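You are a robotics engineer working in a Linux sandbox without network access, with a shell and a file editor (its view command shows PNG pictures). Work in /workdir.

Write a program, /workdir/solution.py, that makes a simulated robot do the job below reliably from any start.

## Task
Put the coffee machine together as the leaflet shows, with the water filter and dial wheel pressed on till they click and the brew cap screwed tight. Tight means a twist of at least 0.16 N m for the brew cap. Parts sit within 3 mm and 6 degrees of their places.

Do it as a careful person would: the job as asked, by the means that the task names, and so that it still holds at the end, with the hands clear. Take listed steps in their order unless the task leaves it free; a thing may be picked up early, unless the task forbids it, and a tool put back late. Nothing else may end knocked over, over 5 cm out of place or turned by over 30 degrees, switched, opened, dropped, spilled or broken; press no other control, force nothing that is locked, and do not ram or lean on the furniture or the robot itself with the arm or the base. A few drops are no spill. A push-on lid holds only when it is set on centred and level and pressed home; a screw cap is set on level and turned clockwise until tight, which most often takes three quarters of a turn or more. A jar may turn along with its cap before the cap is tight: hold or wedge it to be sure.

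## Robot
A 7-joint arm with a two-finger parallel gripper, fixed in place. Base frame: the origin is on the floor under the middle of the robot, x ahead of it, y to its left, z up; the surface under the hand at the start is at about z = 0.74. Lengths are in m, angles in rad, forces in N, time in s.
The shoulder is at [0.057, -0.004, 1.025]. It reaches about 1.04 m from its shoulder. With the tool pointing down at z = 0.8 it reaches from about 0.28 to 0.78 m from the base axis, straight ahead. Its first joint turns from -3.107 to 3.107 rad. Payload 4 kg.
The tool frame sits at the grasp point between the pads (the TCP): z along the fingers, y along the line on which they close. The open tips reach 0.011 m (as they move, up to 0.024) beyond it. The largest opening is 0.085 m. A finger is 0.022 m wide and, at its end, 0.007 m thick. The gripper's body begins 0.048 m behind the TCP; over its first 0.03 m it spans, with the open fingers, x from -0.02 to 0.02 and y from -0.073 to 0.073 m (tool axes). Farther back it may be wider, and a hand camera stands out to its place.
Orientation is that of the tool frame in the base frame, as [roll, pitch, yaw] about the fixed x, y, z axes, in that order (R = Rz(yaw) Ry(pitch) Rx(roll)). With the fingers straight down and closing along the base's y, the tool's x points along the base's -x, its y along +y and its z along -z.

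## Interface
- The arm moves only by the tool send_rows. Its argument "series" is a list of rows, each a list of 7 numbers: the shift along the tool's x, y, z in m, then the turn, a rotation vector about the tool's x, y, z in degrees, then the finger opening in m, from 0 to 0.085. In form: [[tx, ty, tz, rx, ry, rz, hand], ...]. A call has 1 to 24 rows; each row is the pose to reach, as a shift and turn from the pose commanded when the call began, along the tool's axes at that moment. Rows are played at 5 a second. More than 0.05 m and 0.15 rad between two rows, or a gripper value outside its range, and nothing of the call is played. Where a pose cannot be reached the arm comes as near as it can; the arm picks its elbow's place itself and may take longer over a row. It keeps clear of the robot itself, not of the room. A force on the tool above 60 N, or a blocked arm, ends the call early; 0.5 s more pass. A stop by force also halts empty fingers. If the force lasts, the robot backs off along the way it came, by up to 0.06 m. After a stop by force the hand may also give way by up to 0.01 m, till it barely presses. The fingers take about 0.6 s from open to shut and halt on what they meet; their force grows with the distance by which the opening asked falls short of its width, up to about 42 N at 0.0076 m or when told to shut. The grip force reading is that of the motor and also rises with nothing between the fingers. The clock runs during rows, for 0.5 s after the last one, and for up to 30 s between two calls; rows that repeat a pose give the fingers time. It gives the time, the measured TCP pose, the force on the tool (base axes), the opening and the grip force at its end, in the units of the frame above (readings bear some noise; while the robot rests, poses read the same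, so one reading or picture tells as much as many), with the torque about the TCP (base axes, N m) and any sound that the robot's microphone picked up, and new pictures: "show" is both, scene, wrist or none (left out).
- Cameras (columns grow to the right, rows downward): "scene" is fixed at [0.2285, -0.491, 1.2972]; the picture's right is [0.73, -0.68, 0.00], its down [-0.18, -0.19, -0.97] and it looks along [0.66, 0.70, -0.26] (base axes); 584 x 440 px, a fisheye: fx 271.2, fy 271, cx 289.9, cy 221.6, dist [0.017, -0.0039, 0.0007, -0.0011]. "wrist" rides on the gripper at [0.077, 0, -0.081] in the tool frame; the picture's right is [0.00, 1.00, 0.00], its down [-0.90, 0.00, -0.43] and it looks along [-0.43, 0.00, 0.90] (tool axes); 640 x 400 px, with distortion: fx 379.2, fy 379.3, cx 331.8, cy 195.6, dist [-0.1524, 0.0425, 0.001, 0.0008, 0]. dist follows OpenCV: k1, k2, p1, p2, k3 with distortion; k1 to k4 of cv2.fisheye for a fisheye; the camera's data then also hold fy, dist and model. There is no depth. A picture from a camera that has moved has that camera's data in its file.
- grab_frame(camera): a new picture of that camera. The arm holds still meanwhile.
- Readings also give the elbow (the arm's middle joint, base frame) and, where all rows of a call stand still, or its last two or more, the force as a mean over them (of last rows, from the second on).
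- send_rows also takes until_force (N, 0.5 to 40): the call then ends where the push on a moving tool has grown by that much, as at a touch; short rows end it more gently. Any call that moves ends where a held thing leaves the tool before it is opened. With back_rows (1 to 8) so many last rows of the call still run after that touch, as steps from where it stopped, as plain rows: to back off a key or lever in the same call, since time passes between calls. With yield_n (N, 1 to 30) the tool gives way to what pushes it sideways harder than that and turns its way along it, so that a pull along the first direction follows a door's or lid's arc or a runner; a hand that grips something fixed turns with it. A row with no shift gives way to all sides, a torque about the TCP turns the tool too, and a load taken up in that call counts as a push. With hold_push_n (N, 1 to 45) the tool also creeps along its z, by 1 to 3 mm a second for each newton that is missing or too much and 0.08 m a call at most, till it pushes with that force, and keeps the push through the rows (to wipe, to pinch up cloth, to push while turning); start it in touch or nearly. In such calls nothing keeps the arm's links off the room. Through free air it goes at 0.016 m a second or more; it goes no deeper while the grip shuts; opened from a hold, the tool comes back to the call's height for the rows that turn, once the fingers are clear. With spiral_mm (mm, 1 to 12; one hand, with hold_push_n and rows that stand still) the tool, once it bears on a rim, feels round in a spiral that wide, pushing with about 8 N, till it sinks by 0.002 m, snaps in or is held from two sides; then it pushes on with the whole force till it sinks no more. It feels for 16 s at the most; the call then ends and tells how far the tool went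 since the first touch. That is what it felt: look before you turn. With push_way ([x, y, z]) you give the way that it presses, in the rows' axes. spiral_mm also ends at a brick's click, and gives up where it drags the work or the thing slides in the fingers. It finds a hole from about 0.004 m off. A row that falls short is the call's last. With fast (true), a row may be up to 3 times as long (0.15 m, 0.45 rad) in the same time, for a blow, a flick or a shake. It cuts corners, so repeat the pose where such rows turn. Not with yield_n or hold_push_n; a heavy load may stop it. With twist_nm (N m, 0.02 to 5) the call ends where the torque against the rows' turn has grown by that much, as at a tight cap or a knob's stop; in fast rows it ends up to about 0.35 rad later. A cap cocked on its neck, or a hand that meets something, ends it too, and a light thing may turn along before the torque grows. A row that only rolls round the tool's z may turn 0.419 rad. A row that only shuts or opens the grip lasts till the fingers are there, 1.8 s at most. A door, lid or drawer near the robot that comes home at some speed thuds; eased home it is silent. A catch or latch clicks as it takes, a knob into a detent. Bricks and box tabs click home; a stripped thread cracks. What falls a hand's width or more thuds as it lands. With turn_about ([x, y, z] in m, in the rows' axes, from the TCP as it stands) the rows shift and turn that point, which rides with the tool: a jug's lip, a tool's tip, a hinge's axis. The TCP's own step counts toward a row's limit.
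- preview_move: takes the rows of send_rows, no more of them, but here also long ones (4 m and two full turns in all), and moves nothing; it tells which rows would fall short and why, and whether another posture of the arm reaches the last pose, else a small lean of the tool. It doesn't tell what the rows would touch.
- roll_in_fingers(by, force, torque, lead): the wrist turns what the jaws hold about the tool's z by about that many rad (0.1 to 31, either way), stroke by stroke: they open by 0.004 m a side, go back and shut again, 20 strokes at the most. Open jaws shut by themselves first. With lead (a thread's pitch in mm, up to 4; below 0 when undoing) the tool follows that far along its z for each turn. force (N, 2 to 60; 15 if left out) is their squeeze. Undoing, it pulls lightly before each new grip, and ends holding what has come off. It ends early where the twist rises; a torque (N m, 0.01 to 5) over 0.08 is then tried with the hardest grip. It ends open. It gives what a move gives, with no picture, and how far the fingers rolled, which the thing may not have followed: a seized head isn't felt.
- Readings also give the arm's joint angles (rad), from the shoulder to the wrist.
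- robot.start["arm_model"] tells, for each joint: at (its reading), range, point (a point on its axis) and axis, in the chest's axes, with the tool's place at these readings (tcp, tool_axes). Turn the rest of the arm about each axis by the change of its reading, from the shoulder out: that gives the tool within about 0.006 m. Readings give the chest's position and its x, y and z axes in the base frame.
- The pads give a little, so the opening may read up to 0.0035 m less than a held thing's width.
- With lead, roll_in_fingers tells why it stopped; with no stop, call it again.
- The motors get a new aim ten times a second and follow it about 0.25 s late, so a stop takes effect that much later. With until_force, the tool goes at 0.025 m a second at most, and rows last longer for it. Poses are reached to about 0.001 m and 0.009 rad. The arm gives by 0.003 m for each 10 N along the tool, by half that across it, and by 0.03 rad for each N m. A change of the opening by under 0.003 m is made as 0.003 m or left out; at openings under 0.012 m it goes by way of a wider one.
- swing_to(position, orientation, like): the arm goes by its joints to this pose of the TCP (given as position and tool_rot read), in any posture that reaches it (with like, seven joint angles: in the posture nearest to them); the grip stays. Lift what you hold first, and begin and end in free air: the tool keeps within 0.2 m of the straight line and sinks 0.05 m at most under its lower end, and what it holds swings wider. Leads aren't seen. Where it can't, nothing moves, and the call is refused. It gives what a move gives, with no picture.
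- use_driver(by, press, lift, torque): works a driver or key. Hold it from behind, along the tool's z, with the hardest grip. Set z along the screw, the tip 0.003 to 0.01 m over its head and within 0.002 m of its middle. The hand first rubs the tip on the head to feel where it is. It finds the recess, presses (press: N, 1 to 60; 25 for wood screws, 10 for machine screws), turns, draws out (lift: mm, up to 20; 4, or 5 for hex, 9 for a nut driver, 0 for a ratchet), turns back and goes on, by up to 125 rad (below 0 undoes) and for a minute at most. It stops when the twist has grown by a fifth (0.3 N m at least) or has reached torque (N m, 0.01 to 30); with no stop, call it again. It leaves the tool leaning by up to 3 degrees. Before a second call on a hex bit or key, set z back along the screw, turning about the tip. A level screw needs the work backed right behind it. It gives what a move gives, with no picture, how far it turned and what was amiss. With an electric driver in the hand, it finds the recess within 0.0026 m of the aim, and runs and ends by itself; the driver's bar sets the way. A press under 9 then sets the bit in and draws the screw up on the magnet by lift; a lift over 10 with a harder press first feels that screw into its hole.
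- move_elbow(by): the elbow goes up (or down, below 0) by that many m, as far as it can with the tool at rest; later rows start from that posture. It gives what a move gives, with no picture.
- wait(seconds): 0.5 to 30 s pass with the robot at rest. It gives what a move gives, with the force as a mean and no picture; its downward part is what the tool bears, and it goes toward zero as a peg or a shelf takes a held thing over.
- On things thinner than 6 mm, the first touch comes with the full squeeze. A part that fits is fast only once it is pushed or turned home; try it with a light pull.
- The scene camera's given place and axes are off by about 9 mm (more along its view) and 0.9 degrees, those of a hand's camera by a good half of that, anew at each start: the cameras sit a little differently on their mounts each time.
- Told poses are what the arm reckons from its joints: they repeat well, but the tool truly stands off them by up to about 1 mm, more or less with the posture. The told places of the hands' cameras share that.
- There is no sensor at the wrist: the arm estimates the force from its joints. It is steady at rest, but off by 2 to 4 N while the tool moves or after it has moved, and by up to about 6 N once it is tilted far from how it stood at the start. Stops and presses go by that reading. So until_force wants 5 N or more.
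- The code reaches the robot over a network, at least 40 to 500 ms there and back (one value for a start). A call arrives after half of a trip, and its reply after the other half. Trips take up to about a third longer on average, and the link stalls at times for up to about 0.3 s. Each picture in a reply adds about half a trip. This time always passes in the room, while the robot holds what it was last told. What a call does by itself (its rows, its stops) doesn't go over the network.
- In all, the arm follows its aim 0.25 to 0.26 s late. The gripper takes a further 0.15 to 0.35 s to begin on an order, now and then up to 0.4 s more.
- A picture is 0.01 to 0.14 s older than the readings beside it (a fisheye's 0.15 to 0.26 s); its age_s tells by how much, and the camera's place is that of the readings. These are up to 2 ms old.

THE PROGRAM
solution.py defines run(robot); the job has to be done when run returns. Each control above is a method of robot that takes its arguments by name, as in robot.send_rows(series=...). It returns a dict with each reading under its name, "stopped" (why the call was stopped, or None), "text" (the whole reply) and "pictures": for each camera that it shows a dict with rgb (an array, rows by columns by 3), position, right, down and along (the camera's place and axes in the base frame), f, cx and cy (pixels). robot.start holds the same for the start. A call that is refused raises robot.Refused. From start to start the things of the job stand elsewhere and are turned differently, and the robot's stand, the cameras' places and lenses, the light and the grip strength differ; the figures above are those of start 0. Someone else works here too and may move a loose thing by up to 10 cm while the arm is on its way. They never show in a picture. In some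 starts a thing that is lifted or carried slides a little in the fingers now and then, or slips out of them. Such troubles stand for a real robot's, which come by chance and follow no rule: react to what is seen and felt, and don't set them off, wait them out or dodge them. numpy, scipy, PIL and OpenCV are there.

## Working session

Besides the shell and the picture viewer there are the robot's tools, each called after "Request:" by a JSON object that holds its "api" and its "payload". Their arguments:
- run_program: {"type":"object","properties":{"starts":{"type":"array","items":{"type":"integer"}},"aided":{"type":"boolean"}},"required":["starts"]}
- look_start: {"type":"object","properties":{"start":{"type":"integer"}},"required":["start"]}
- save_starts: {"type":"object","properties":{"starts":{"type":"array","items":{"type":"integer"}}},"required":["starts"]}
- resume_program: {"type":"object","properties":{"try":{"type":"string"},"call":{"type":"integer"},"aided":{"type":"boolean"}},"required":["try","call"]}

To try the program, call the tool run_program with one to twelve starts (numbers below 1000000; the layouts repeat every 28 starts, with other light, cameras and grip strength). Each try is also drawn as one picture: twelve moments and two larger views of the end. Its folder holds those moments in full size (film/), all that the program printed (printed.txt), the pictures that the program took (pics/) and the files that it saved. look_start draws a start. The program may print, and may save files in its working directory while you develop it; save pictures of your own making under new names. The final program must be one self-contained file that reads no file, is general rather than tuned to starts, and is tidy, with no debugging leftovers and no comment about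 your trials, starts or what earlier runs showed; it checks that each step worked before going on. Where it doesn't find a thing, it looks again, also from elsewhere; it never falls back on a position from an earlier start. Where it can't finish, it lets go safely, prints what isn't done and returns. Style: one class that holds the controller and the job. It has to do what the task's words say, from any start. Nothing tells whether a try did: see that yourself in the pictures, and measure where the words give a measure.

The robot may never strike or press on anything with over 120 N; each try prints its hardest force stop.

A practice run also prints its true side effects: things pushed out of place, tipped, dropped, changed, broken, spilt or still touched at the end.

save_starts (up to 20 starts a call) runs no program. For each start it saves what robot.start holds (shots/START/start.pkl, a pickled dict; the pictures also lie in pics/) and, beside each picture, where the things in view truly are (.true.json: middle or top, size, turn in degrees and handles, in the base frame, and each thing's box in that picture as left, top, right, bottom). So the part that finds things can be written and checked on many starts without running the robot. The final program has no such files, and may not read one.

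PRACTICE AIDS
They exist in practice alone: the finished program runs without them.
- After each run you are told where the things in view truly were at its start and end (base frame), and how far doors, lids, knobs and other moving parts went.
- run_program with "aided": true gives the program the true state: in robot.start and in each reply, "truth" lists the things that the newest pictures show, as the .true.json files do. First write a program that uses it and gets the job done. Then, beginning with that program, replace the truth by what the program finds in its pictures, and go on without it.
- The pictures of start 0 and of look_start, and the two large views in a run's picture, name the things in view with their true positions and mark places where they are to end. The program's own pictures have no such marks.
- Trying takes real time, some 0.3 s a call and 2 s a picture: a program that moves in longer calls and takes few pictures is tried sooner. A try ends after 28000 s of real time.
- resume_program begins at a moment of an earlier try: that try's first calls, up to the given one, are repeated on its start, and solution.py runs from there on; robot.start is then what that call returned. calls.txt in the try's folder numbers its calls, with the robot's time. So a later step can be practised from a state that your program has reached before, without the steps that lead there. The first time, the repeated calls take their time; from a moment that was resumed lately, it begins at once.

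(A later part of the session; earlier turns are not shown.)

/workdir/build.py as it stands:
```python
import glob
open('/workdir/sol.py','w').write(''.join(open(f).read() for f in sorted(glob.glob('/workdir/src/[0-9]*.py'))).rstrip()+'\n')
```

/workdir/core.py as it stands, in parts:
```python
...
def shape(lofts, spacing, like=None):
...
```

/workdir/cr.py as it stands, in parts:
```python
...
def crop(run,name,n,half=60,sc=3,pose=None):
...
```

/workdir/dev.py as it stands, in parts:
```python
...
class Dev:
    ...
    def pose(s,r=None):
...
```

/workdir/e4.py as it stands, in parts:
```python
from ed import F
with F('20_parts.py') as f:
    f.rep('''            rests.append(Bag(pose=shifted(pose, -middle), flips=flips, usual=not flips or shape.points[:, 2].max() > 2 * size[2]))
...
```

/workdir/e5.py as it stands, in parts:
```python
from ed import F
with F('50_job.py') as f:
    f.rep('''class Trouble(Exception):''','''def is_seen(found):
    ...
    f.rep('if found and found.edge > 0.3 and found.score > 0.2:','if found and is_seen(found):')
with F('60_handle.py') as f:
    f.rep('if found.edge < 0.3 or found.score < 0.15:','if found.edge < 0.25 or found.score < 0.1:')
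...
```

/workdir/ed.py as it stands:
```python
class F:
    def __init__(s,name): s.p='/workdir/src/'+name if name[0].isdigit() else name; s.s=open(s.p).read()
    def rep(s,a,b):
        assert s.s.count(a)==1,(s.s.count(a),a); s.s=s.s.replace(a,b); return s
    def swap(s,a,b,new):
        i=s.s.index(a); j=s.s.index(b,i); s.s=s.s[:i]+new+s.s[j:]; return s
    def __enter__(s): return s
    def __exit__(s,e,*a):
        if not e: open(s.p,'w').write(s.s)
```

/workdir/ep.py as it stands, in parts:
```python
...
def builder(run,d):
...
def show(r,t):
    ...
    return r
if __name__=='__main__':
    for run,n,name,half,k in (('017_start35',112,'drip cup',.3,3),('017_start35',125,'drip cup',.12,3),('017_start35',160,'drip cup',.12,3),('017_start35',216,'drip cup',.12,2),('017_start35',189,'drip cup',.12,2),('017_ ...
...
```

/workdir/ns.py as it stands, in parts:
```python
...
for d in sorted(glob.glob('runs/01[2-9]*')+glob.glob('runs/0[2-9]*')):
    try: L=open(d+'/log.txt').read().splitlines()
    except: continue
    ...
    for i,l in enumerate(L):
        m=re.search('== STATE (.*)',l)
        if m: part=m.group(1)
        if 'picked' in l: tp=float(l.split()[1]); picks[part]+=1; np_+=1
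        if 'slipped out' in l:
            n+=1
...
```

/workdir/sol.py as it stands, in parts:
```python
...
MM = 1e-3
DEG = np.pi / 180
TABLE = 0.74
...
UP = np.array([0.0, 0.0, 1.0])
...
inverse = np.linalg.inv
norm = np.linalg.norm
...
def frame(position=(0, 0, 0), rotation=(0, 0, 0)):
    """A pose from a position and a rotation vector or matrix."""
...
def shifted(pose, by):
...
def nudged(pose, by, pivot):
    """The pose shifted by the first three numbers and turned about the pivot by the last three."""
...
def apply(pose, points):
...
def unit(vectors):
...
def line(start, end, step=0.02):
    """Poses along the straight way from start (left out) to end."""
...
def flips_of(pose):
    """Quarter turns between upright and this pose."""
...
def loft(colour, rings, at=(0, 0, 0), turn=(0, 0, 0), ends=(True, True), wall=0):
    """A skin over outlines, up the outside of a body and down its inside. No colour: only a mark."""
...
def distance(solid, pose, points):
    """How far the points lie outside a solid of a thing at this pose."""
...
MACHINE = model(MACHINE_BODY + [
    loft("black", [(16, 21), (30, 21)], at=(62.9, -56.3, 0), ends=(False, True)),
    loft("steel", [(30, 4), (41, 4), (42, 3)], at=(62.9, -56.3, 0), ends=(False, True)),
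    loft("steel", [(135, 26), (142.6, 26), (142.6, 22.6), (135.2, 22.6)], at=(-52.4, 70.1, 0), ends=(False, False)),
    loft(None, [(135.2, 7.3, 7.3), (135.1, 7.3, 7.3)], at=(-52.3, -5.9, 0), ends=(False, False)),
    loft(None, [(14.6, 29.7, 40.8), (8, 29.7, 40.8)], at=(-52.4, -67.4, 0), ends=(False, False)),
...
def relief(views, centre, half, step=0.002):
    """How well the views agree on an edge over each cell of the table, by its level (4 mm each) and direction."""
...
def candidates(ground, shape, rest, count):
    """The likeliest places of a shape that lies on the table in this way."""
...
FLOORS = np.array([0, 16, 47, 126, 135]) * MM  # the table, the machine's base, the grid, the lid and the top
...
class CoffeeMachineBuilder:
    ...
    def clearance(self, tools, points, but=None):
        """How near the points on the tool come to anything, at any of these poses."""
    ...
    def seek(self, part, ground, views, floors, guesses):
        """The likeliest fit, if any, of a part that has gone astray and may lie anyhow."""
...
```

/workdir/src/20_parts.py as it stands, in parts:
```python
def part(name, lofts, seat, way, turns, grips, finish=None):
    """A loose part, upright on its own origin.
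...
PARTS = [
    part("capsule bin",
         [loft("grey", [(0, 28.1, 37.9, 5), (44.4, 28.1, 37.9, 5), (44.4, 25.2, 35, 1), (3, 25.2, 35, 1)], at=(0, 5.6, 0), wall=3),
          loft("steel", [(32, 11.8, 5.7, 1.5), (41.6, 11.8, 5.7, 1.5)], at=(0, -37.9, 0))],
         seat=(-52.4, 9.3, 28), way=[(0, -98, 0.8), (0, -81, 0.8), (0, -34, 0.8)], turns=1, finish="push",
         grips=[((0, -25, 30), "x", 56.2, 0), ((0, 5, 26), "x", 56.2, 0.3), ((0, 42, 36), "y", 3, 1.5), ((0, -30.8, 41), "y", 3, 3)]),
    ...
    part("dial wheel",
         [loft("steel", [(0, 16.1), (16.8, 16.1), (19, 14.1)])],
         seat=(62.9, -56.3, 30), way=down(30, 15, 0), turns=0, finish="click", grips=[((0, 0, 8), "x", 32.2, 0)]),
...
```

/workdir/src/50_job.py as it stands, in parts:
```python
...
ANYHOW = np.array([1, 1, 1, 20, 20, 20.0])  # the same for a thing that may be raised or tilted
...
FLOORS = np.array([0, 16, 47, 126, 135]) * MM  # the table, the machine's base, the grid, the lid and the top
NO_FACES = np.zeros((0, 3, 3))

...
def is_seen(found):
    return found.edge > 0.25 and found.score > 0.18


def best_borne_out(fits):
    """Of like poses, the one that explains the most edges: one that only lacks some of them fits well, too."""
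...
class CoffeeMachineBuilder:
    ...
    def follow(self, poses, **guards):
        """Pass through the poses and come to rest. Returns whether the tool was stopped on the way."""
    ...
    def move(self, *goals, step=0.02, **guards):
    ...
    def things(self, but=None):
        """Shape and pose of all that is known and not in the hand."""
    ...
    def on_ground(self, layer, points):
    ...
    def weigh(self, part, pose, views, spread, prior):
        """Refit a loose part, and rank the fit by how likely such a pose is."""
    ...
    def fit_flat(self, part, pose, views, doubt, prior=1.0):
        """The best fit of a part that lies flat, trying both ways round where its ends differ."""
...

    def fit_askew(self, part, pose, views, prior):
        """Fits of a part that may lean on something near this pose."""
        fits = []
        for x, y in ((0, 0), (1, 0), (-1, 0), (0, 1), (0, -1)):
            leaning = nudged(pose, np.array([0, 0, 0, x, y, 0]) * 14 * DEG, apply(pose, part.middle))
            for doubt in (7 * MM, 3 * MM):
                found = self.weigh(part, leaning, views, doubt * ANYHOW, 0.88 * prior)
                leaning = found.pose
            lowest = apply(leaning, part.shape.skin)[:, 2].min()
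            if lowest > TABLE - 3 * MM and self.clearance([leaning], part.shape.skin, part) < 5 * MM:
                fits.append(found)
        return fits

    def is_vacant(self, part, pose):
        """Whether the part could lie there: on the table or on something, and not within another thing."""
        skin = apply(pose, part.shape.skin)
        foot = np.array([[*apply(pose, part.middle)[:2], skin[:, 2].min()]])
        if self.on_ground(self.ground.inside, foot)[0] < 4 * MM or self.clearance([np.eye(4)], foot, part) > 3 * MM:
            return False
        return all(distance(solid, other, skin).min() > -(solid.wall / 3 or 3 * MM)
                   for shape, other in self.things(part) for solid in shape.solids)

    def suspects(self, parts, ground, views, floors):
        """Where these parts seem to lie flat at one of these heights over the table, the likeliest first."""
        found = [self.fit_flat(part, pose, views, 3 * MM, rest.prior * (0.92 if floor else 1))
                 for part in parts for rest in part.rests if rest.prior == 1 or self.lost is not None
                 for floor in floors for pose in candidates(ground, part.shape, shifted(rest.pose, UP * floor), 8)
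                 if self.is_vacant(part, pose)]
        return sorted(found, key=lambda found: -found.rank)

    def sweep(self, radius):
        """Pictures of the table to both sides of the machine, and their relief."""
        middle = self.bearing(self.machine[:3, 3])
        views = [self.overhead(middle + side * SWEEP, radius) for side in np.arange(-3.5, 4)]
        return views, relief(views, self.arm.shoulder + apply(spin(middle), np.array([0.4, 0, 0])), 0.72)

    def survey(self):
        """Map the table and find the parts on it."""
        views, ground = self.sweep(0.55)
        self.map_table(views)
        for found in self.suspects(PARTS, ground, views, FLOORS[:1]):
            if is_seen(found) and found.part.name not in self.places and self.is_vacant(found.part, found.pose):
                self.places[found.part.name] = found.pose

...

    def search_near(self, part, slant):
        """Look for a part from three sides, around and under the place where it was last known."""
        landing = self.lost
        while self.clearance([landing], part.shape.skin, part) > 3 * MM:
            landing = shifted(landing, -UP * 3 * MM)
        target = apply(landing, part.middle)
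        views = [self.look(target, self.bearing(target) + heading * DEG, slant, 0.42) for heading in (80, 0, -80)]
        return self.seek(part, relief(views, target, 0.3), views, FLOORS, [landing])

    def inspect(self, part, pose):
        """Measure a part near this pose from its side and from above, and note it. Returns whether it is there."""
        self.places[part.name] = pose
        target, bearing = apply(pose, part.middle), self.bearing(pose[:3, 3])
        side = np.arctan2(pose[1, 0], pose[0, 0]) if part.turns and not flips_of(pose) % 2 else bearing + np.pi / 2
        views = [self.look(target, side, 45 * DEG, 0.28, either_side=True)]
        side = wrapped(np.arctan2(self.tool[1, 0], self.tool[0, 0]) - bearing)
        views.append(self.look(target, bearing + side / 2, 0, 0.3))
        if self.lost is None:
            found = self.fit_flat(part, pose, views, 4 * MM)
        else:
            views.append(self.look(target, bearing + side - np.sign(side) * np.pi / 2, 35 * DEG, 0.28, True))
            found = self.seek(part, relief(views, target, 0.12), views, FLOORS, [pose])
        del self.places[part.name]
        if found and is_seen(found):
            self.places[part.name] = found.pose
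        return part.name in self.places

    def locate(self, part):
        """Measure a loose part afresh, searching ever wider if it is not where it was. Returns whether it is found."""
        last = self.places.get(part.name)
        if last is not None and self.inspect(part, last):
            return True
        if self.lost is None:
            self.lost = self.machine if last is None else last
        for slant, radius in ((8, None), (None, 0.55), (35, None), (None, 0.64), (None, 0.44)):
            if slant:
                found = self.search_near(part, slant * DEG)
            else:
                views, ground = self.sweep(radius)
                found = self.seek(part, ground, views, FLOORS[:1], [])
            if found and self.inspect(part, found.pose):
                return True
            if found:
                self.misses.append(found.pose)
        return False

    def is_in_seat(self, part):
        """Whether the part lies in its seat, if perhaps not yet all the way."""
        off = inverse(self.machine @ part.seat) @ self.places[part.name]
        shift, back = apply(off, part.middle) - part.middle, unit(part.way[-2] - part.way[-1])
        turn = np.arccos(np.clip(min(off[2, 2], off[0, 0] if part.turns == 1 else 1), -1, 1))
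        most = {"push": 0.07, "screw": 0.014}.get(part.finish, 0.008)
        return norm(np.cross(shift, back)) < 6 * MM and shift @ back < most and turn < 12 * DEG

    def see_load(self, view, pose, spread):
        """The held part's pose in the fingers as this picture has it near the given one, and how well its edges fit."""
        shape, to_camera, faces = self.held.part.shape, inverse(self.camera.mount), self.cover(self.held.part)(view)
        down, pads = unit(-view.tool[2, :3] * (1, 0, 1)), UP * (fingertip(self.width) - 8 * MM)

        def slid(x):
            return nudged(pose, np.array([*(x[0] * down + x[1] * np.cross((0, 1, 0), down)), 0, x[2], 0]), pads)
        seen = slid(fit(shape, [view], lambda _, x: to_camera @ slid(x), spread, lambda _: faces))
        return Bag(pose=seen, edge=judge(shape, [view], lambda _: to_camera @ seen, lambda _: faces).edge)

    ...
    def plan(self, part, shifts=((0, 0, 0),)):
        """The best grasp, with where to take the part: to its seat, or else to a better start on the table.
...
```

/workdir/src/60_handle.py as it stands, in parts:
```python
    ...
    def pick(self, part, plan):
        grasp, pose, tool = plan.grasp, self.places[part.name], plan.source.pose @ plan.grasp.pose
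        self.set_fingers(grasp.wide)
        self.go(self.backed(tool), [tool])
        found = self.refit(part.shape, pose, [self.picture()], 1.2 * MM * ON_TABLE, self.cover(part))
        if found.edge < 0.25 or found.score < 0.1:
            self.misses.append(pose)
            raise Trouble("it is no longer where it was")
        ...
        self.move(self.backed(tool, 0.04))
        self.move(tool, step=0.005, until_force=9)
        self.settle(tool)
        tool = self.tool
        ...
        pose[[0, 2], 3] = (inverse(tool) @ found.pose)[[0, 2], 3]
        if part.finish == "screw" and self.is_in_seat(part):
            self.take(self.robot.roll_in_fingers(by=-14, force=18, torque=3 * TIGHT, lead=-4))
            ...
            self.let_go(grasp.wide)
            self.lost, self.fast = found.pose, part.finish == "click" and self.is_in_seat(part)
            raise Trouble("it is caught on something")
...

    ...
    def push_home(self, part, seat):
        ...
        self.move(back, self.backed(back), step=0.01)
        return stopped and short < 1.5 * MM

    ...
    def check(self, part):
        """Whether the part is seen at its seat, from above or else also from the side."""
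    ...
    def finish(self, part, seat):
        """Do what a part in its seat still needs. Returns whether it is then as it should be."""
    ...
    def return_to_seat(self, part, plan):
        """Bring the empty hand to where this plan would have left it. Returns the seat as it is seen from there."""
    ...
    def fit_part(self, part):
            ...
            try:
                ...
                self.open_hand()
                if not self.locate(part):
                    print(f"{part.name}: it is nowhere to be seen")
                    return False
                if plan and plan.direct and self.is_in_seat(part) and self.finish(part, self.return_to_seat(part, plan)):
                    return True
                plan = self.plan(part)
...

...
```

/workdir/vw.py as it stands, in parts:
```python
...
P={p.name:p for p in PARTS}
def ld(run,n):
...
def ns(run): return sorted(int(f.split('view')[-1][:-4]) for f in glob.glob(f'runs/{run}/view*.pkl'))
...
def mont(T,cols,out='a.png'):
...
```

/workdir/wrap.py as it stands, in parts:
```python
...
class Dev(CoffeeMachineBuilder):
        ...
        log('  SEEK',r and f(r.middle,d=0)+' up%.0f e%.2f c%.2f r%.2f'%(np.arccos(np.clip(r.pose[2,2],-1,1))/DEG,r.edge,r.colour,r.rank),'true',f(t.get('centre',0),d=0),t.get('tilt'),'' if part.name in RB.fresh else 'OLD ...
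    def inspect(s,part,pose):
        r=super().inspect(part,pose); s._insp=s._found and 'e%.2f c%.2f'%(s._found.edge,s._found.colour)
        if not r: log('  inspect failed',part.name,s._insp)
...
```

```bash
cd /workdir; cat > bm.py <<'E'
"""offline benchmark of the search after each drop or slip: bm.py K/N [regex]"""
from ep import *
import sys
def episodes():
    for d in sorted(glob.glob('runs/018*')+glob.glob('runs/019*')):
        run=d[5:]; L=open(d+'/log.txt').read().splitlines(); part=None
        for i,l in enumerate(L):
            m=re.search('== STATE (.*)',l)
            if m: part=m.group(1)
            if 'DROP' in l or 'slipped out' in l:
                S=[int(x.split()[0]) for x in L[i:i+14] if 'SEEK' in x][:2]
                if 'DROP' in l: at=('m',np.array(re.search(r'at \[(.*?)\]',l).group(1).split(),float)*MM)
                else:
                    m=re.search(r' at \[(.*?)\]',L[i-1])
                    if not m: continue
                    at=('w',np.array(m.group(1).split(','),float))
                if len(S)==2: yield run,part,at,S
def one(run,name,at,S,top=0):
    p=P[name]; out=[]; r=None; t0=time.process_time()
    for k,n in enumerate(S):
        D=[ld(run,m) for m in [m for m in ns(run) if m<=n][-3:]]; V=[d.view for d in D]
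        T=[d.T[name] for d in D if name in d.T]
        if not T: return None
        t=T[-1]; B=builder(run,D[-1]); B.places.pop(name,None)
        lost=B.machine@frame(at[1]-p.middle); 
        if at[0]=='w': lost[:3,3]=at[1]-p.middle
        B.lost=lost
        if k==0:
            while B.clearance([lost],p.shape.skin,p)>3*MM: lost=shifted(lost,-UP*3*MM)
            guess,half=lost,.3
        elif r is None: break
        else: guess,half=r.pose,.12
        fits=[]; w=B.weigh
        def spy(*a): fits.append(w(*a)); return fits[-1]
        B.weigh=spy
        r=B.seek(p,relief(V,apply(guess,p.middle),half),V,FLOORS,[guess])
        out.append(show(r,t)[:-3])
        seen=[r]
        for f in sorted(fits,key=lambda f:-f.rank):
            if len(seen)>top: break
            if all(g is None or norm(f.middle-g.middle)>.005 or f.pose[:3,2]@g.pose[:3,2]<.98 for g in seen): seen.append(f); print('      ',k,show(f,t),'p%.2f'%f.prior)
    ok=r is not None and norm(r.middle-t['centre'])<.0045 and abs(np.arccos(np.clip(r.pose[2,2],-1,1))/DEG-t['tilt'])<7
    print('OK ' if ok else 'BAD',run[9:],S[0],name,'tilt',t['tilt'],'|',' | '.join(re.sub(r' +',' ',o) for o in out),'%.0fs'%(time.process_time()-t0),flush=True)
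    return r,t,D
if __name__=='__main__':
    k,n=map(int,sys.argv[1].split('/')); E=[e for e in episodes() if re.search(sys.argv[2] if len(sys.argv)>2 else '','%s %d %s'%(e[0][9:],e[3][0],e[1]))]
    for e in E[k::n]: one(*e,top=int(sys.argv[3]) if len(sys.argv)>3 else 0)
E
cp -r src src_v3; python3 - <<'E'
from ed import F
with F('20_parts.py') as f:
    f.rep('''[loft("steel", [(0, 16.1), (16.8, 16.1), (19, 14.1)])],''','''[loft("steel", [(11, 4.3), (1.2, 4.3), (0, 5.5), (0, 16.1), (16.8, 16.1), (19, 14.1)])],''')
E
python3 build.py; export OMP_NUM_THREADS=1; python3 -c "
import bm; print(len(list(bm.episodes())))"; timeout 500 python3 bm.py 0/2 "dial|lid" > o0.txt & timeout 500 python3 bm.py 1/2 "dial|lid" > o1.txt; wait; cat o0.txt o1.txt | sort -k4,4 -k2,2n | cut -c1-190
```

```text
96
BAD 19 386 dial wheel tilt 180 | err[ 1 -3 0] up0 e0.79 c1.00 k0.00 n389 r0.78 | err[ 2 -2 0] up0 e0.53 c0.99 k0.00 n356 r0.52 10s
BAD 19 439 dial wheel tilt 180 | err[ 2 -4 0] up0 e0.73 c1.00 k0.00 n389 r0.73 | err[ 2 -2 0] up0 e0.55 c0.98 k0.00 n358 r0.54 10s
BAD 19 670 dial wheel tilt 180 | err[ 1 -3 -1] up0 e0.80 c1.00 k0.00 n395 r0.80 | err[ 2 -1 -1] up0 e0.54 c0.98 k0.00 n357 r0.53 9s
OK  19 603 dial wheel tilt 90 | err[4 3 2] up93 e0.41 c0.98 k0.00 n382 r0.33 | err[ 3 -2 -1] up92 e0.40 c0.98 k0.00 n399 r0.35 9s
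OK  20 335 dial wheel tilt 0 | err[0 0 4] up8 e0.90 c0.95 k0.00 n393 r0.75 | err[ 0 0 -1] up0 e0.72 c0.74 k0.00 n354 r0.54 12s
OK  24 276 dial wheel tilt 0 | err[ 0 -1 4] up5 e0.87 c0.72 k0.00 n391 r0.55 | err[-1 -2 1] up5 e0.73 c0.67 k0.00 n369 r0.43 12s
OK  25 304 dial wheel tilt 0 | err[ 1 0 -1] up0 e0.89 c0.83 k0.00 n396 r0.74 | err[1 0 0] up0 e0.68 c0.77 k0.00 n356 r0.53 13s
BAD 36 491 dial wheel tilt 90 | err[ 24 129 47] up90 e0.43 c1.00 k0.00 n407 r0.36 | err[ 30 118 36] up91 e0.43 c0.92 k0.00 n305 r0.35 11s
OK  39 381 dial wheel tilt 0 | err[ 0 -1 0] up0 e0.85 c0.99 k0.00 n395 r0.83 | err[ 0 -1 0] up0 e0.69 c0.92 k0.00 n354 r0.63 13s
OK  40 294 dial wheel tilt 0 | err[ 1 -1 0] up0 e0.90 c0.85 k0.00 n393 r0.70 | err[1 0 0] up0 e0.72 c0.53 k0.00 n353 r0.35 12s
OK  20 543 tank lid tilt 0 | err[0 0 1] up0 e0.79 c0.98 k0.00 n991 r0.78 | err[0 0 1] up0 e0.69 c0.98 k0.00 n908 r0.68 15s
OK  24 1328 tank lid tilt 44 | err[-1 2 1] up22 e0.52 c0.89 k0.00 n1016 r0.41 | err[ 0 1 -1] up43 e0.45 c0.80 k0.00 n1049 r0.32 16s
OK  25 1538 tank lid tilt 0 | err[-1 0 -2] up7 e0.56 c0.97 k0.00 n989 r0.48 | err[0 0 1] up2 e0.60 c0.94 k0.00 n903 r0.50 16s
BAD 32 868 tank lid tilt 14 | err[ -2 -2 -10] up180 e0.63 c0.97 k0.00 n1012 r0.51 | err[ -2 -3 -11] up169 e0.48 c0.96 k0.00 n1075 r0.41 14s
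OK  36 1738 tank lid tilt 0 | err[0 1 9] up1 e0.52 c0.96 k0.00 n957 r0.50 | err[-1 1 0] up2 e0.57 c0.94 k0.00 n874 r0.48 12s
OK  39 731 tank lid tilt 0 | err[ 1 -1 1] up0 e0.84 c0.99 k0.00 n995 r0.83 | err[ 1 -1 1] up0 e0.78 c0.98 k0.00 n903 r0.77 13s
OK  40 555 tank lid tilt 20 | err[-1 -2 10] up3 e0.58 c0.90 k0.00 n914 r0.46 | err[ 0 0 -3] up16 e0.64 c0.93 k0.00 n1032 r0.53 16s
```

```bash
cd /workdir; export OMP_NUM_THREADS=1; cat > t9.py <<'E'
from bm import *
from cr import crop
T=[]
for pat in sys.argv[1:]:
    e=[e for e in episodes() if re.search(pat,'%s %d %s'%(e[0][9:],e[3][0],e[1]))][0]
    r,t,D=one(*e,top=4)
    T+=[crop(e[0],e[1],d.n,H:=int(norm(P[e[1]].middle*2 if 0 else np.ptp(P[e[1]].shape.points,axis=0))*900),3 if H<60 else 2,r and r.pose) for d in D]
T=[cv2.resize(t,(300,300)) for t in T]
mont(T,3)
E
python3 t9.py "19 386" "19 603" "36 491" "32 868"
```

```text
       0 err[ 2 -2  1] up180 e0.74 c1.00 k0.00 n375 r0.68 v0 p0.92
       0 err[ 1 -3  1] up12 e0.76 c1.00 k0.00 n392 r0.67 v0 p0.88
       0 err[-253  222   57] up84 e0.63 c0.99 k0.00 n110 r0.46 v0 p0.74
       0 err[-254  221   56] up98 e0.55 c0.99 k0.00 n136 r0.41 v0 p0.74
       1 err[ 1 -1  1] up180 e0.57 c0.99 k0.00 n344 r0.52 v0 p0.92
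       1 err[ 2 -1  0] up12 e0.47 c0.98 k0.00 n392 r0.41 v0 p0.88
       1 err[ 4 -1 -3] up104 e0.29 c0.99 k0.00 n393 r0.23 v0 p0.81
       1 err[ 6 -1  7] up90 e0.23 c0.98 k0.00 n357 r0.21 v0 p0.92
BAD 19 386 dial wheel tilt 180 | err[ 1 -3 0] up0 e0.79 c1.00 k0.00 n389 r0.78 | err[ 2 -2 0] up0 e0.53 c0.99 k0.00 n356 r0.52 10s
       0 err[-228  236   47] up90 e0.47 c0.99 k0.00 n165 r0.36 v0 p0.78
       0 err[-215  248   53] up84 e0.56 c0.93 k0.00 n195 r0.35 v0 p0.69
       0 err[-226  240   47] up90 e0.42 c0.99 k0.00 n155 r0.35 v0 p0.85
       0 err[-191  144    3] up79 e0.46 c1.00 k0.00 n374 r0.34 v0 p0.74
       1 err[ 1 -2  0] up90 e0.41 c0.99 k0.00 n331 r0.35 v0 p0.85
       1 err[ 4 -2 -1] up81 e0.34 c0.91 k0.00 n340 r0.28 v0 p0.88
       1 err[ 3 -2 -1] up16 e0.28 c0.96 k0.00 n384 r0.24 v0 p0.88
       1 err[ 4 -2 -1] up106 e0.27 c0.97 k0.00 n395 r0.23 v0 p0.88
OK  19 603 dial wheel tilt 90 | err[4 3 2] up93 e0.41 c0.98 k0.00 n382 r0.33 | err[ 3 -2 -1] up92 e0.40 c0.98 k0.00 n399 r0.35 10s
       0 err[ 28 121  26] up71 e0.65 c0.99 k0.00 n188 r0.48 v0 p0.74
       0 err[ 23 119  27] up73 e0.62 c0.99 k0.00 n191 r0.46 v0 p0.74
       0 err[ 28 128  40] up84 e0.47 c0.99 k0.00 n354 r0.35 v0 p0.74
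       0 err[ 27 135  39] up77 e0.51 c1.00 k0.00 n316 r0.35 v0 p0.69
       1 err[ 41 121  34] up102 e0.46 c0.84 k0.00 n302 r0.29 v0 p0.74
       1 err[ 26 120  37] up81 e0.39 c0.81 k0.00 n302 r0.28 v0 p0.88
       1 err[ 40 120  35] up91 e0.44 c0.90 k0.00 n277 r0.27 v0 p0.69
       1 err[ 39 119  42] up92 e0.41 c0.83 k0.00 n317 r0.25 v0 p0.74
BAD 36 491 dial wheel tilt 90 | err[ 24 129 47] up90 e0.43 c1.00 k0.00 n407 r0.36 | err[ 30 118 36] up91 e0.43 c0.92 k0.00 n305 r0.35 11s
       0 err[ -1  -2 -11] up166 e0.66 c1.00 k0.00 n1187 r0.47 v0 p0.72
       0 err[  1  -1 -19] up173 e0.67 c0.97 k0.00 n1237 r0.47 v0 p0.72
       0 err[-3 -3 -6] up166 e0.62 c1.00 k0.00 n1242 r0.45 v0 p0.72
       0 err[ 1 -1 -4] up152 e0.67 c0.87 k0.00 n1237 r0.42 v0 p0.72
       1 err[ -2  -2 -10] up166 e0.45 c0.98 k0.00 n1096 r0.38 v0 p0.88
       1 err[ -1  -2 -10] up169 e0.42 c0.93 k0.00 n1074 r0.34 v0 p0.88
       1 err[ -2  -2 -10] up175 e0.41 c0.93 k0.00 n904 r0.33 v0 p0.88
       1 err[-74 -22 -16] up13 e0.22 c0.86 k0.00 n859 r0.15 v0 p0.81
BAD 32 868 tank lid tilt 14 | err[ -2 -2 -10] up180 e0.63 c0.97 k0.00 n1012 r0.51 | err[ -2 -3 -11] up169 e0.48 c0.96 k0.00 n1075 r0.41 16s
```

View /workdir/a.png

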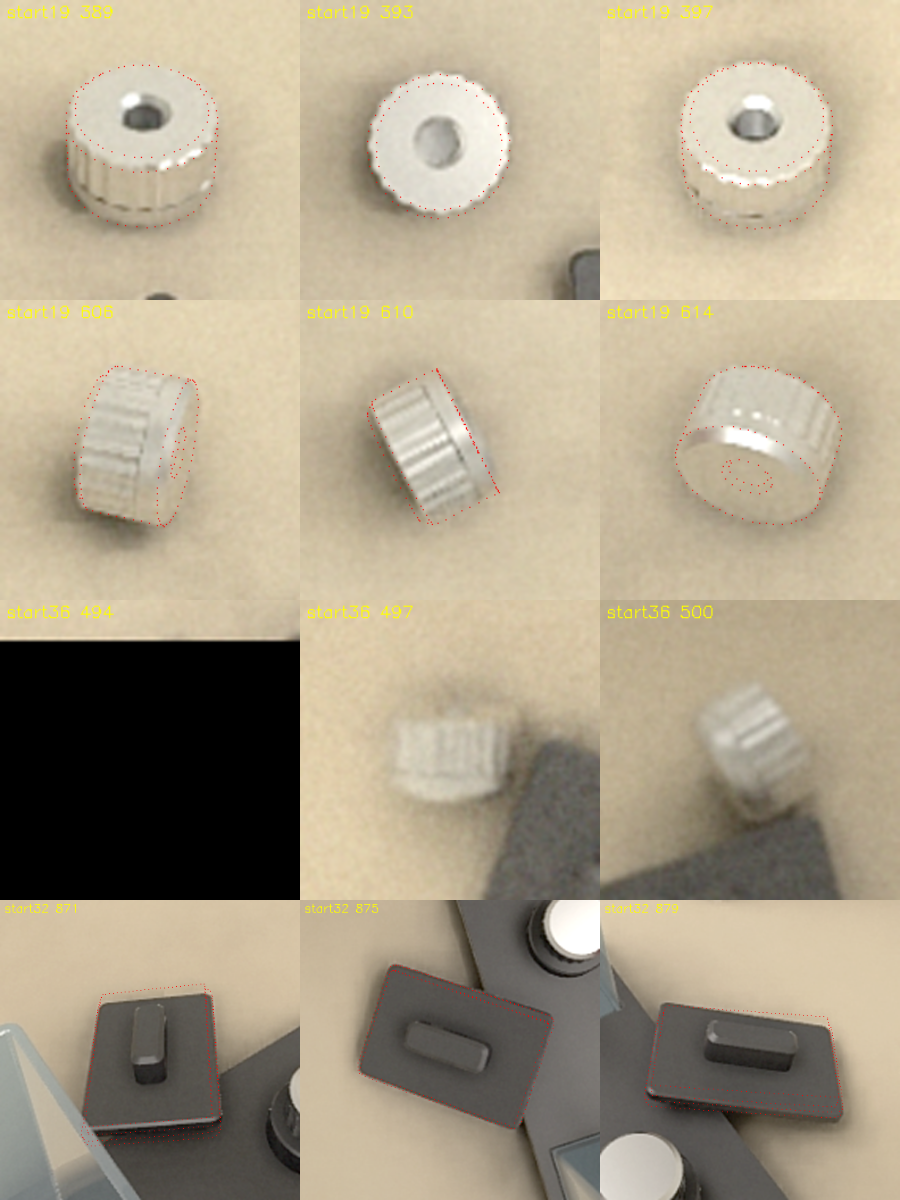

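```bash
cd /workdir; cat ed.py; python3 - <<'E'
from ed import F
with F('20_parts.py') as f:
    f.rep('''[loft("steel", [(11, 4.3), (1.2, 4.3), (0, 5.5), (0, 16.1), (16.8, 16.1), (19, 14.1)])],''',
'''[loft("steel", [(11, 4.3), (1.2, 4.3), (0, 5.5), (0, 16.1), (16.8, 16.1), (19, 14.1)])]
         + [loft(None, [(1.2, 4.3), (0, 5.5)], ends=(False, False))] * 3,  # only the socket tells its faces apart''')
with F('50_job.py') as f:
    f.swap('    def fit_askew(','    def sweep(','''    def fit_askew(self, part, pose, views, prior):
        """Fits of a part that may lean on something near this pose."""
        fits = []
        for x, y in ((0, 0), (1, 0), (-1, 0), (0, 1), (0, -1)):
            leaning = nudged(pose, np.array([0, 0, 0, x, y, 0]) * 14 * DEG, apply(pose, part.middle))
            for doubt in (7 * MM, 3 * MM):
                found = self.weigh(part, leaning, views, doubt * ANYHOW, 0.88 * prior)
                leaning = found.pose
            fits.append(found)
        return [found for found in fits if self.could_lean(part, found.pose, 4.5 * MM) or self.is_in_seat(part, found.pose, 2.5)]

    def could_lean(self, part, pose, slack):
        """Whether, within that slack, the part would touch something there and reach into nothing."""
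        skin = apply(pose, part.shape.skin)
        gaps = [skin[:, 2].min() - TABLE]
        for shape, other in self.things(part):
            gaps += [distance(solid, other, skin + UP * WELLS * (solid is MACHINE.solids[0])).min() for solid in shape.solids]
            gaps += [distance(solid, pose, apply(other, shape.skin)).min() for solid in part.shape.solids if shape is not MACHINE]
        on_table = self.on_ground(self.ground.inside, apply(pose, part.middle)[None])[0] > 4 * MM
        return on_table and min(gaps) > -slack and self.clearance([pose], part.shape.skin, part) < slack

    def could_rest(self, part, pose):
        """Whether the part could lie there with something under its middle."""
        foot = np.array([[*apply(pose, part.middle)[:2], apply(pose, part.shape.skin)[:, 2].min()]])
        return abs(self.clearance([np.eye(4)], foot, part)) < 3 * MM and self.could_lean(part, pose, 3 * MM)

    def is_in_seat(self, part, pose, slack=1.0):
        """Whether the part would lie in its seat at this pose, if perhaps not yet all the way."""
        off = inverse(self.machine @ part.seat) @ pose
        shift, back = apply(off, part.middle) - part.middle, unit(part.way[-2] - part.way[-1])
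        turn = np.arccos(np.clip(min(off[2, 2], off[0, 0] if part.turns == 1 else 1), -1, 1))
        most = {"push": 0.07, "screw": 0.014}.get(part.finish, 0.008)
        return norm(np.cross(shift, back)) < 6 * MM * slack and abs(shift @ back) < most * slack and turn < 12 * DEG * slack ** 1.5

    def suspects(self, part, ground, views, floors):
        """Where the part seems to lie flat at one of these heights over the table, the likeliest first."""
        found = [self.fit_flat(part, pose, views, 3 * MM, rest.prior * (0.92 if floor else 1))
                 for rest in part.rests if rest.prior == 1 or self.lost is not None
                 for floor in floors for pose in candidates(ground, part.shape, shifted(rest.pose, UP * floor), 8)
                 if self.could_lean(part, pose, 3 * MM if self.lost is None else 10 * MM)]
        return sorted(found, key=lambda found: -found.rank)

''')
    f.swap('        for found in self.suspects(PARTS','    def search_near(','''        fits = [found for part in PARTS for found in self.suspects(part, ground, views, FLOORS[:1])]
        for found in sorted(fits, key=lambda found: -found.rank):
            if is_seen(found) and found.part.name not in self.places and self.could_rest(found.part, found.pose):
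                self.places[found.part.name] = found.pose

    def seek(self, part, ground, views, floors, guesses):
        """The likeliest fit, if any, of a part that has gone astray and may lie anyhow."""
        flat = self.suspects(part, ground, views, floors)
        fits = [found for found in flat if self.could_rest(part, found.pose)]
        seeds = [(pose, 1) for pose in guesses]
        for flips in range(3):
            seeds += [(found.pose, found.prior) for found in flat if flips_of(found.pose) == flips][:2]
        for pose, prior in seeds:
            fits += self.fit_askew(part, pose, views, prior)
        seat = self.machine @ part.seat
        if any(norm((seat - pose)[:2, 3]) < 0.1 for pose in guesses):
            fits += [self.weigh(part, seat, views, MM * ANYHOW, 1), *self.fit_askew(part, seat, views, 1)]
        fits = [found for found in fits if is_seen(found)]
        if not fits:
            return None
        best = max(fits, key=lambda found: found.rank / (1 + norm(found.middle[:2] - self.lost[:2, 3])))
        return best_borne_out([found for found in fits if norm(found.middle - best.middle) < 0.03])

''')
    f.swap('    def is_in_seat(self, part):','    def see_load(','')
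    f.rep('''NO_FACES =''','''WELLS = 9 * MM  # how deep the seats in the machine's base are
NO_FACES =''')
    f.rep('return found.edge > 0.25 and found.score > 0.18','return found.edge > 0.25 and found.score > 0.18 or found.edge > 0.55 and found.colour > 0.12')
with F('60_handle.py') as f:
    f.rep('if part.finish == "screw" and self.is_in_seat(part):','if part.finish == "screw" and self.is_in_seat(part, found.pose):')
    f.rep('part.finish == "click" and self.is_in_seat(part)','part.finish == "click" and self.is_in_seat(part, found.pose)')
    f.rep('''                if plan and plan.direct and self.is_in_seat(part) and self.finish(part, self.return_to_seat(part, plan)):
''','''                fell_in = plan and plan.direct and self.is_in_seat(part, self.places[part.name])
                if fell_in and self.finish(part, self.return_to_seat(part, plan)):
''')
    f.rep('if found.edge < 0.25 or found.score < 0.1:','if found.edge < 0.25 or found.edge < 0.5 and found.score < 0.1:')
    f.rep('''        self.move(tool, step=0.005, until_force=9)
''','''        if self.follow(line(self.tool, tool, 0.005), until_force=9):  # the joints' friction may pass for a touch
            self.move(tool, step=0.005, until_force=8)
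''')
    f.rep('return stopped and short < 1.5 * MM','return stopped and short < 2.5 * MM or self.check(part)')
E
python3 build.py; export OMP_NUM_THREADS=1; timeout 560 python3 bm.py 0/2 "dial|lid|spout" > o0.txt & timeout 560 python3 bm.py 1/2 "dial|lid|spout" > o1.txt; wait; cat o0.txt o1.txt | sort -k4,4 -k2,2n | cut -c1-190 | sed 's/ k0.00//g'
```

```text
class F:
    def __init__(s,name): s.p='/workdir/src/'+name if name[0].isdigit() else name; s.s=open(s.p).read()
    def rep(s,a,b):
        assert s.s.count(a)==1,(s.s.count(a),a); s.s=s.s.replace(a,b); return s
    def swap(s,a,b,new):
        i=s.s.index(a); j=s.s.index(b,i); s.s=s.s[:i]+new+s.s[j:]; return s
    def __enter__(s): return s
    def __exit__(s,e,*a):
        if not e: open(s.p,'w').write(s.s)
BAD 20 872 coffee spout tilt 180 | err[343 49 9] up10 e0.75 c0.97 n695 r0.59 | err[320 -2 43] up90 e0.36 c0.71 k0.83 n890 r0.22 60s
OK  25 2213 coffee spout tilt 90 | err[ 0 -1 0] up90 e0.62 c0.97 k0.78 n841 r0.56 | err[1 0 0] up90 e0.58 c0.94 k0.79 n885 r0.51 38s
OK  32 1277 coffee spout tilt 90 | err[ 0 -1 0] up90 e0.62 c0.93 k0.84 n790 r0.53 | err[ 0 -1 0] up90 e0.72 c0.90 k0.81 n864 r0.60 34s
OK  32 1336 coffee spout tilt 180 | err[-1 -2 0] up180 e0.68 c0.92 k0.73 n883 r0.57 | err[ 0 -1 0] up180 e0.74 c0.92 k0.76 n757 r0.62 38s
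OK  36 2250 coffee spout tilt 90 | err[2 1 0] up90 e0.43 c0.96 k0.52 n614 r0.38 | err[-1 1 -2] up92 e0.58 c0.93 k0.66 n819 r0.48 40s
OK  36 2286 coffee spout tilt 90 | err[-1 0 0] up90 e0.62 c0.97 k0.75 n867 r0.56 | err[-1 1 0] up90 e0.54 c0.97 k0.83 n821 r0.48 32s
OK  39 1039 coffee spout tilt 180 | err[-1 -2 0] up180 e0.65 c0.99 k0.80 n794 r0.59 | err[ 0 -1 0] up180 e0.69 c0.99 k0.75 n756 r0.63 38s
BAD 40 938 coffee spout tilt 0 | err[ 82 -374 16] up0 e0.86 c0.94 n131 r0.74 | err[ 11 -329 0] up0 e0.33 c0.98 n470 r0.33 60s
OK  19 386 dial wheel tilt 180 | err[ 2 -2 1] up180 e0.75 c1.00 n655 r0.69 | err[ 1 -2 -1] up179 e0.65 c1.00 n617 r0.57 19s
OK  19 439 dial wheel tilt 180 | err[ 2 -3 1] up180 e0.73 c1.00 n651 r0.67 | err[ 2 -2 -1] up179 e0.67 c0.99 n607 r0.59 16s
OK  19 603 dial wheel tilt 90 | err[3 3 0] up90 e0.41 c1.00 n364 r0.38 | err[ 2 -2 -1] up90 e0.43 c0.99 n335 r0.38 18s
OK  19 670 dial wheel tilt 180 | err[ 2 -3 0] up180 e0.78 c1.00 n660 r0.71 | err[ 1 -2 -2] up179 e0.64 c0.99 n617 r0.56 15s
OK  20 335 dial wheel tilt 0 | err[ 0 0 -1] up0 e0.88 c0.84 n394 r0.74 | err[ 0 0 -1] up0 e0.72 c0.74 n354 r0.54 22s
OK  24 276 dial wheel tilt 0 | err[ 0 -1 4] up4 e0.87 c0.71 n394 r0.55 | err[-1 -2 1] up5 e0.73 c0.68 n368 r0.44 22s
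OK  25 304 dial wheel tilt 0 | err[ 1 0 -1] up0 e0.89 c0.83 n394 r0.74 | err[1 0 0] up0 e0.68 c0.77 n356 r0.53 22s
BAD 36 491 dial wheel tilt 90 | err[2 4 0] up90 e0.41 c0.94 n430 r0.35 | err[ 90 -60 16] up162 e0.50 c0.97 n219 r0.36 15s
OK  39 381 dial wheel tilt 0 | err[ 0 -1 0] up0 e0.85 c0.99 n395 r0.83 | err[ 0 -1 0] up0 e0.69 c0.92 n354 r0.63 21s
OK  40 294 dial wheel tilt 0 | err[ 1 -1 0] up0 e0.90 c0.85 n393 r0.70 | err[1 0 0] up0 e0.72 c0.53 n353 r0.35 22s
OK  20 543 tank lid tilt 0 | err[0 0 1] up0 e0.79 c0.98 n991 r0.78 | err[0 0 1] up0 e0.69 c0.98 n908 r0.68 18s
OK  24 1328 tank lid tilt 44 | err[-1 2 1] up22 e0.52 c0.89 n1016 r0.41 | err[ 0 1 -1] up43 e0.45 c0.80 n1049 r0.32 23s
OK  25 1538 tank lid tilt 0 | err[-1 0 -2] up7 e0.56 c0.97 n989 r0.48 | err[0 0 1] up2 e0.60 c0.94 n903 r0.50 21s
OK  32 868 tank lid tilt 14 | err[ 2 -1 -4] up9 e0.68 c0.98 n1025 r0.54 | err[ 0 -2 -1] up14 e0.68 c0.99 n1057 r0.59 20s
OK  36 1738 tank lid tilt 0 | err[0 1 9] up1 e0.52 c0.96 n957 r0.50 | err[-1 1 0] up2 e0.57 c0.94 n874 r0.48 20s
OK  39 731 tank lid tilt 0 | err[ 1 -1 1] up0 e0.84 c0.99 n995 r0.83 | err[ 1 -1 1] up0 e0.78 c0.98 n903 r0.77 16s
OK  40 555 tank lid tilt 20 | err[-1 -2 3] up6 e0.63 c0.90 n966 r0.46 | err[ 0 -1 -1] up20 e0.73 c0.93 n1027 r0.59 25s
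```

```bash
cd /workdir; python3 - <<'E'
from ed import F
with F('50_job.py') as f:
    f.rep('''    def inspect(self, part, pose):
        """Measure a part near this pose from its side and from above, and note it. Returns whether it is there."""''',
'''    def inspect(self, part, pose, least):
        """Measure a part near this pose from close by, and note it. Returns whether its edges show at least that well."""''')
    f.rep('''        if found and is_seen(found):
            self.places[part.name] = found.pose
        return part.name in self.places''','''        if found and is_seen(found) and found.edge > least:
            self.places[part.name] = found.pose
        return part.name in self.places''')
    f.swap('    def locate(','    def see_load(','''    def locate(self, part):
        """Measure a loose part afresh, searching ever wider if it is not where it was. Returns whether it is found."""
        last = self.places.get(part.name)
        if last is not None and self.inspect(part, last, 0 if self.lost is None else SEARCHES[0].least):
            return True
        if self.lost is None:
            self.lost = self.machine if last is None else last
        for search in SEARCHES:
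            if search.slant:
                found = self.search_near(part, search.slant * DEG)
            else:
                views, ground = self.sweep(search.radius)
                found = self.seek(part, ground, views, FLOORS[:1], [])
            if found and self.inspect(part, found.pose, search.least):
                return True
            if found:
                self.misses.append(found.pose)
        return False

''')
    f.rep('''NO_FACES =''','''SEARCHES = [Bag(slant=slant, radius=radius, least=least) for slant, radius, least in (  # a faint find counts only at last
    (8, 0, 0.4), (0, 0.55, 0.4), (35, 0, 0.36), (0, 0.66, 0.36), (0, 0.42, 0.3), (20, 0, 0), (0, 0.55, 0))]
NO_FACES =''')
with F('60_handle.py') as f:
    f.rep('''                if not self.locate(part):''','''                if len(self.misses) > 14 or not self.locate(part):''')
    f.rep('''it is nowhere to be seen")''','''it is nowhere to be had")''')
with F('wrap.py') as f:
    f.rep('''    def inspect(s,part,pose):
        r=super().inspect(part,pose)''','''    def inspect(s,part,pose,least):
        r=super().inspect(part,pose,least)''')
E
python3 build.py; export OMP_NUM_THREADS=1; timeout 570 python3 bm.py 0/2 "water tank|bin" > o0.txt & timeout 570 python3 bm.py 1/2 "water tank|bin" > o1.txt; wait; cat o0.txt o1.txt | sort -k4,4 -k2,2n | cut -c1-190 | sed 's/ k0.00//g'
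```

```text
BAD 19 65 capsule bin tilt 90 | err[534 306 688] up0 e0.54 c0.83 n370 r0.45 | err[487 356 710] up90 e0.49 c0.50 n66 r0.21 36s
OK  20 70 capsule bin tilt 8 | err[2 0 3] up0 e0.62 c0.97 n1324 r0.55 | err[ 0 1 -1] up8 e0.71 c0.98 n1265 r0.61 65s
OK  24 73 capsule bin tilt 0 | err[0 0 9] up0 e0.64 c0.98 n1292 r0.58 | err[0 0 0] up1 e0.62 c0.92 n1246 r0.50 67s
OK  25 70 capsule bin tilt 0 | err[2 0 9] up0 e0.68 c0.99 n1230 r0.62 | err[1 0 0] up0 e0.67 c0.99 n1246 r0.58 53s
OK  32 70 capsule bin tilt 0 | err[1 0 9] up0 e0.71 c0.99 n1319 r0.64 | err[ 0 -1 0] up0 e0.79 c0.98 n1247 r0.68 66s
OK  36 69 capsule bin tilt 7 | err[0 4 3] up0 e0.63 c0.98 n1323 r0.57 | err[ 0 2 -1] up7 e0.67 c0.95 n1295 r0.56 66s
OK  39 64 capsule bin tilt 90 | err[ 1 -1 -6] up0 e0.36 c1.00 n1324 r0.36 | err[ 1 -1 0] up90 e0.69 c0.99 n841 r0.62 35s
OK  40 70 capsule bin tilt 0 | err[ 1 -1 0] up0 e0.54 c0.99 n1315 r0.54 | err[ 1 -1 0] up0 e0.70 c0.98 n1206 r0.69 37s
OK  20 424 water tank tilt 0 | err[-4 2 8] up6 e0.69 c0.78 n1540 r0.48 | err[1 1 0] up1 e0.71 c0.68 n1520 r0.49 50s
OK  24 338 water tank tilt 93 | err[-2 -1 6] up89 e0.42 c0.97 n1693 r0.31 | err[ 0 1 -1] up87 e0.43 c0.98 n1738 r0.37 44s
BAD 25 357 water tank tilt 90 | err[-280 87 16] up90 e0.32 c0.79 n1562 r0.21 | N 57s
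BAD 32 597 water tank tilt 65 | err[ -6 3 -23] up89 e0.72 c0.76 n1335 r0.45 | N 52s
BAD 36 671 water tank tilt 90 | err[180 40 62] up89 e0.53 c0.43 n1571 r0.17 | N 50s
BAD 39 528 water tank tilt 0 | err[ 0 -1 0] up0 e0.73 c0.66 n1657 r0.48 | err[-7 -1 1] up7 e0.76 c0.66 n1508 r0.44 52s
OK  40 374 water tank tilt 0 | err[ 0 -1 0] up0 e0.52 c0.98 n1668 r0.51 | err[ 0 -1 0] up0 e0.62 c0.97 n1518 r0.60 39s
```

```bash
cd /workdir; python3 - <<'E'
from ed import F
with F('50_job.py') as f:
    f.rep('''        for pose, prior in seeds:
            fits += self.fit_askew(part, pose, views, prior)
''','''        leaning = [found for pose, prior in seeds for found in self.fit_askew(part, pose, views, 0.88 * prior)]
        for found in sorted(leaning, key=lambda found: -found.rank)[:1]:
            leaning += self.fit_askew(part, found.pose, views, found.prior)
        fits += [found for found in leaning if self.could_lean(part, found.pose, 4.5 * MM) or self.is_in_seat(part, found.pose, 2.5)]
''')
    f.rep('''        return [found for found in fits if self.could_lean(part, found.pose, 4.5 * MM) or self.is_in_seat(part, found.pose, 2.5)]
''','''        return fits
''')
    f.rep('doubt * ANYHOW, 0.88 * prior)','doubt * ANYHOW, prior)')
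    f.rep('*self.fit_askew(part, seat, views, 1)]','*self.fit_askew(part, seat, views, 0.88)]')
E
python3 build.py; export OMP_NUM_THREADS=1; python3 t9.py "39 528" "32 597" "24 338"
```

```text
       0 err[-4 -1 11] up5 e0.71 c0.79 k0.00 n1540 r0.49 v0 p0.88
       0 err[-5 -1  0] up5 e0.68 c0.79 k0.00 n1540 r0.48 v0 p0.88
       0 err[ 0 -1 -7] up0 e0.74 c0.64 k0.00 n1657 r0.47 v0 p1.00
       0 err[-6 -8  1] up9 e0.65 c0.81 k0.00 n1539 r0.47 v0 p0.88
       1 err[ 0 -1  0] up0 e0.84 c0.50 k0.00 n1518 r0.42 v0 p1.00
       1 err[-5 -9  5] up11 e0.69 c0.75 k0.00 n1653 r0.42 v0 p0.81
       1 err[-5 10  0] up12 e0.66 c0.65 k0.00 n1577 r0.38 v0 p0.88
       1 err[ -6 -10   0] up13 e0.58 c0.73 k0.00 n1686 r0.37 v0 p0.88
BAD 39 528 water tank tilt 0 | err[ 0 -1 0] up0 e0.73 c0.66 k0.00 n1657 r0.48 | err[-7 -1 1] up7 e0.76 c0.66 k0.00 n1508 r0.44 57s
       0 err[ -8   0 -37] up90 e0.63 c0.75 k0.00 n1190 r0.43 v0 p0.92
       0 err[ -8   0 -23] up89 e0.71 c0.73 k0.00 n1239 r0.42 v0 p0.81
       0 err[ -8   0 -15] up89 e0.70 c0.73 k0.00 n1258 r0.38 v0 p0.74
       0 err[-14  -8 -23] up90 e0.58 c0.71 k0.00 n1266 r0.38 v0 p0.92
       1 err[-19  27 -23] up81 e0.41 c0.82 k0.00 n982 r0.27 v0 p0.81
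       1 err[-12  21 -38] up89 e0.39 c0.86 k0.00 n1038 r0.27 v0 p0.81
       1 err[ -9   4 -23] up78 e0.36 c0.80 k0.00 n1342 r0.25 v0 p0.88
       1 err[ -5   9 -21] up78 e0.32 c0.82 k0.00 n1359 r0.23 v0 p0.88
BAD 32 597 water tank tilt 65 | err[ -6 3 -20] up89 e0.74 c0.76 k0.00 n1335 r0.46 | N 57s
       0 err[-101   81  -32] up169 e0.62 c0.72 k0.00 n578 r0.36 v0 p0.81
       0 err[-7 14  0] up0 e0.37 c0.95 k0.00 n1583 r0.36 v0 p1.00
       0 err[-99  83  -9] up170 e0.56 c0.76 k0.00 n470 r0.34 v0 p0.81
       0 err[  7 -12   0] up0 e0.34 c0.98 k0.00 n1635 r0.34 v0 p1.00
       1 err[0 1 2] up90 e0.32 c0.97 k0.00 n1334 r0.24 v0 p0.78
       1 err[-1  1 -8] up92 e0.28 c0.94 k0.00 n1700 r0.21 v0 p0.81
       1 err[-5  4  4] up96 e0.26 c0.88 k0.00 n1686 r0.20 v0 p0.88
       1 err[-4  5 -1] up98 e0.25 c0.89 k0.00 n1684 r0.20 v0 p0.88
OK  24 338 water tank tilt 93 | err[-2 -1 6] up89 e0.42 c0.97 k0.00 n1693 r0.31 | err[ 0 1 -1] up87 e0.43 c0.98 k0.00 n1738 r0.37 46s
```

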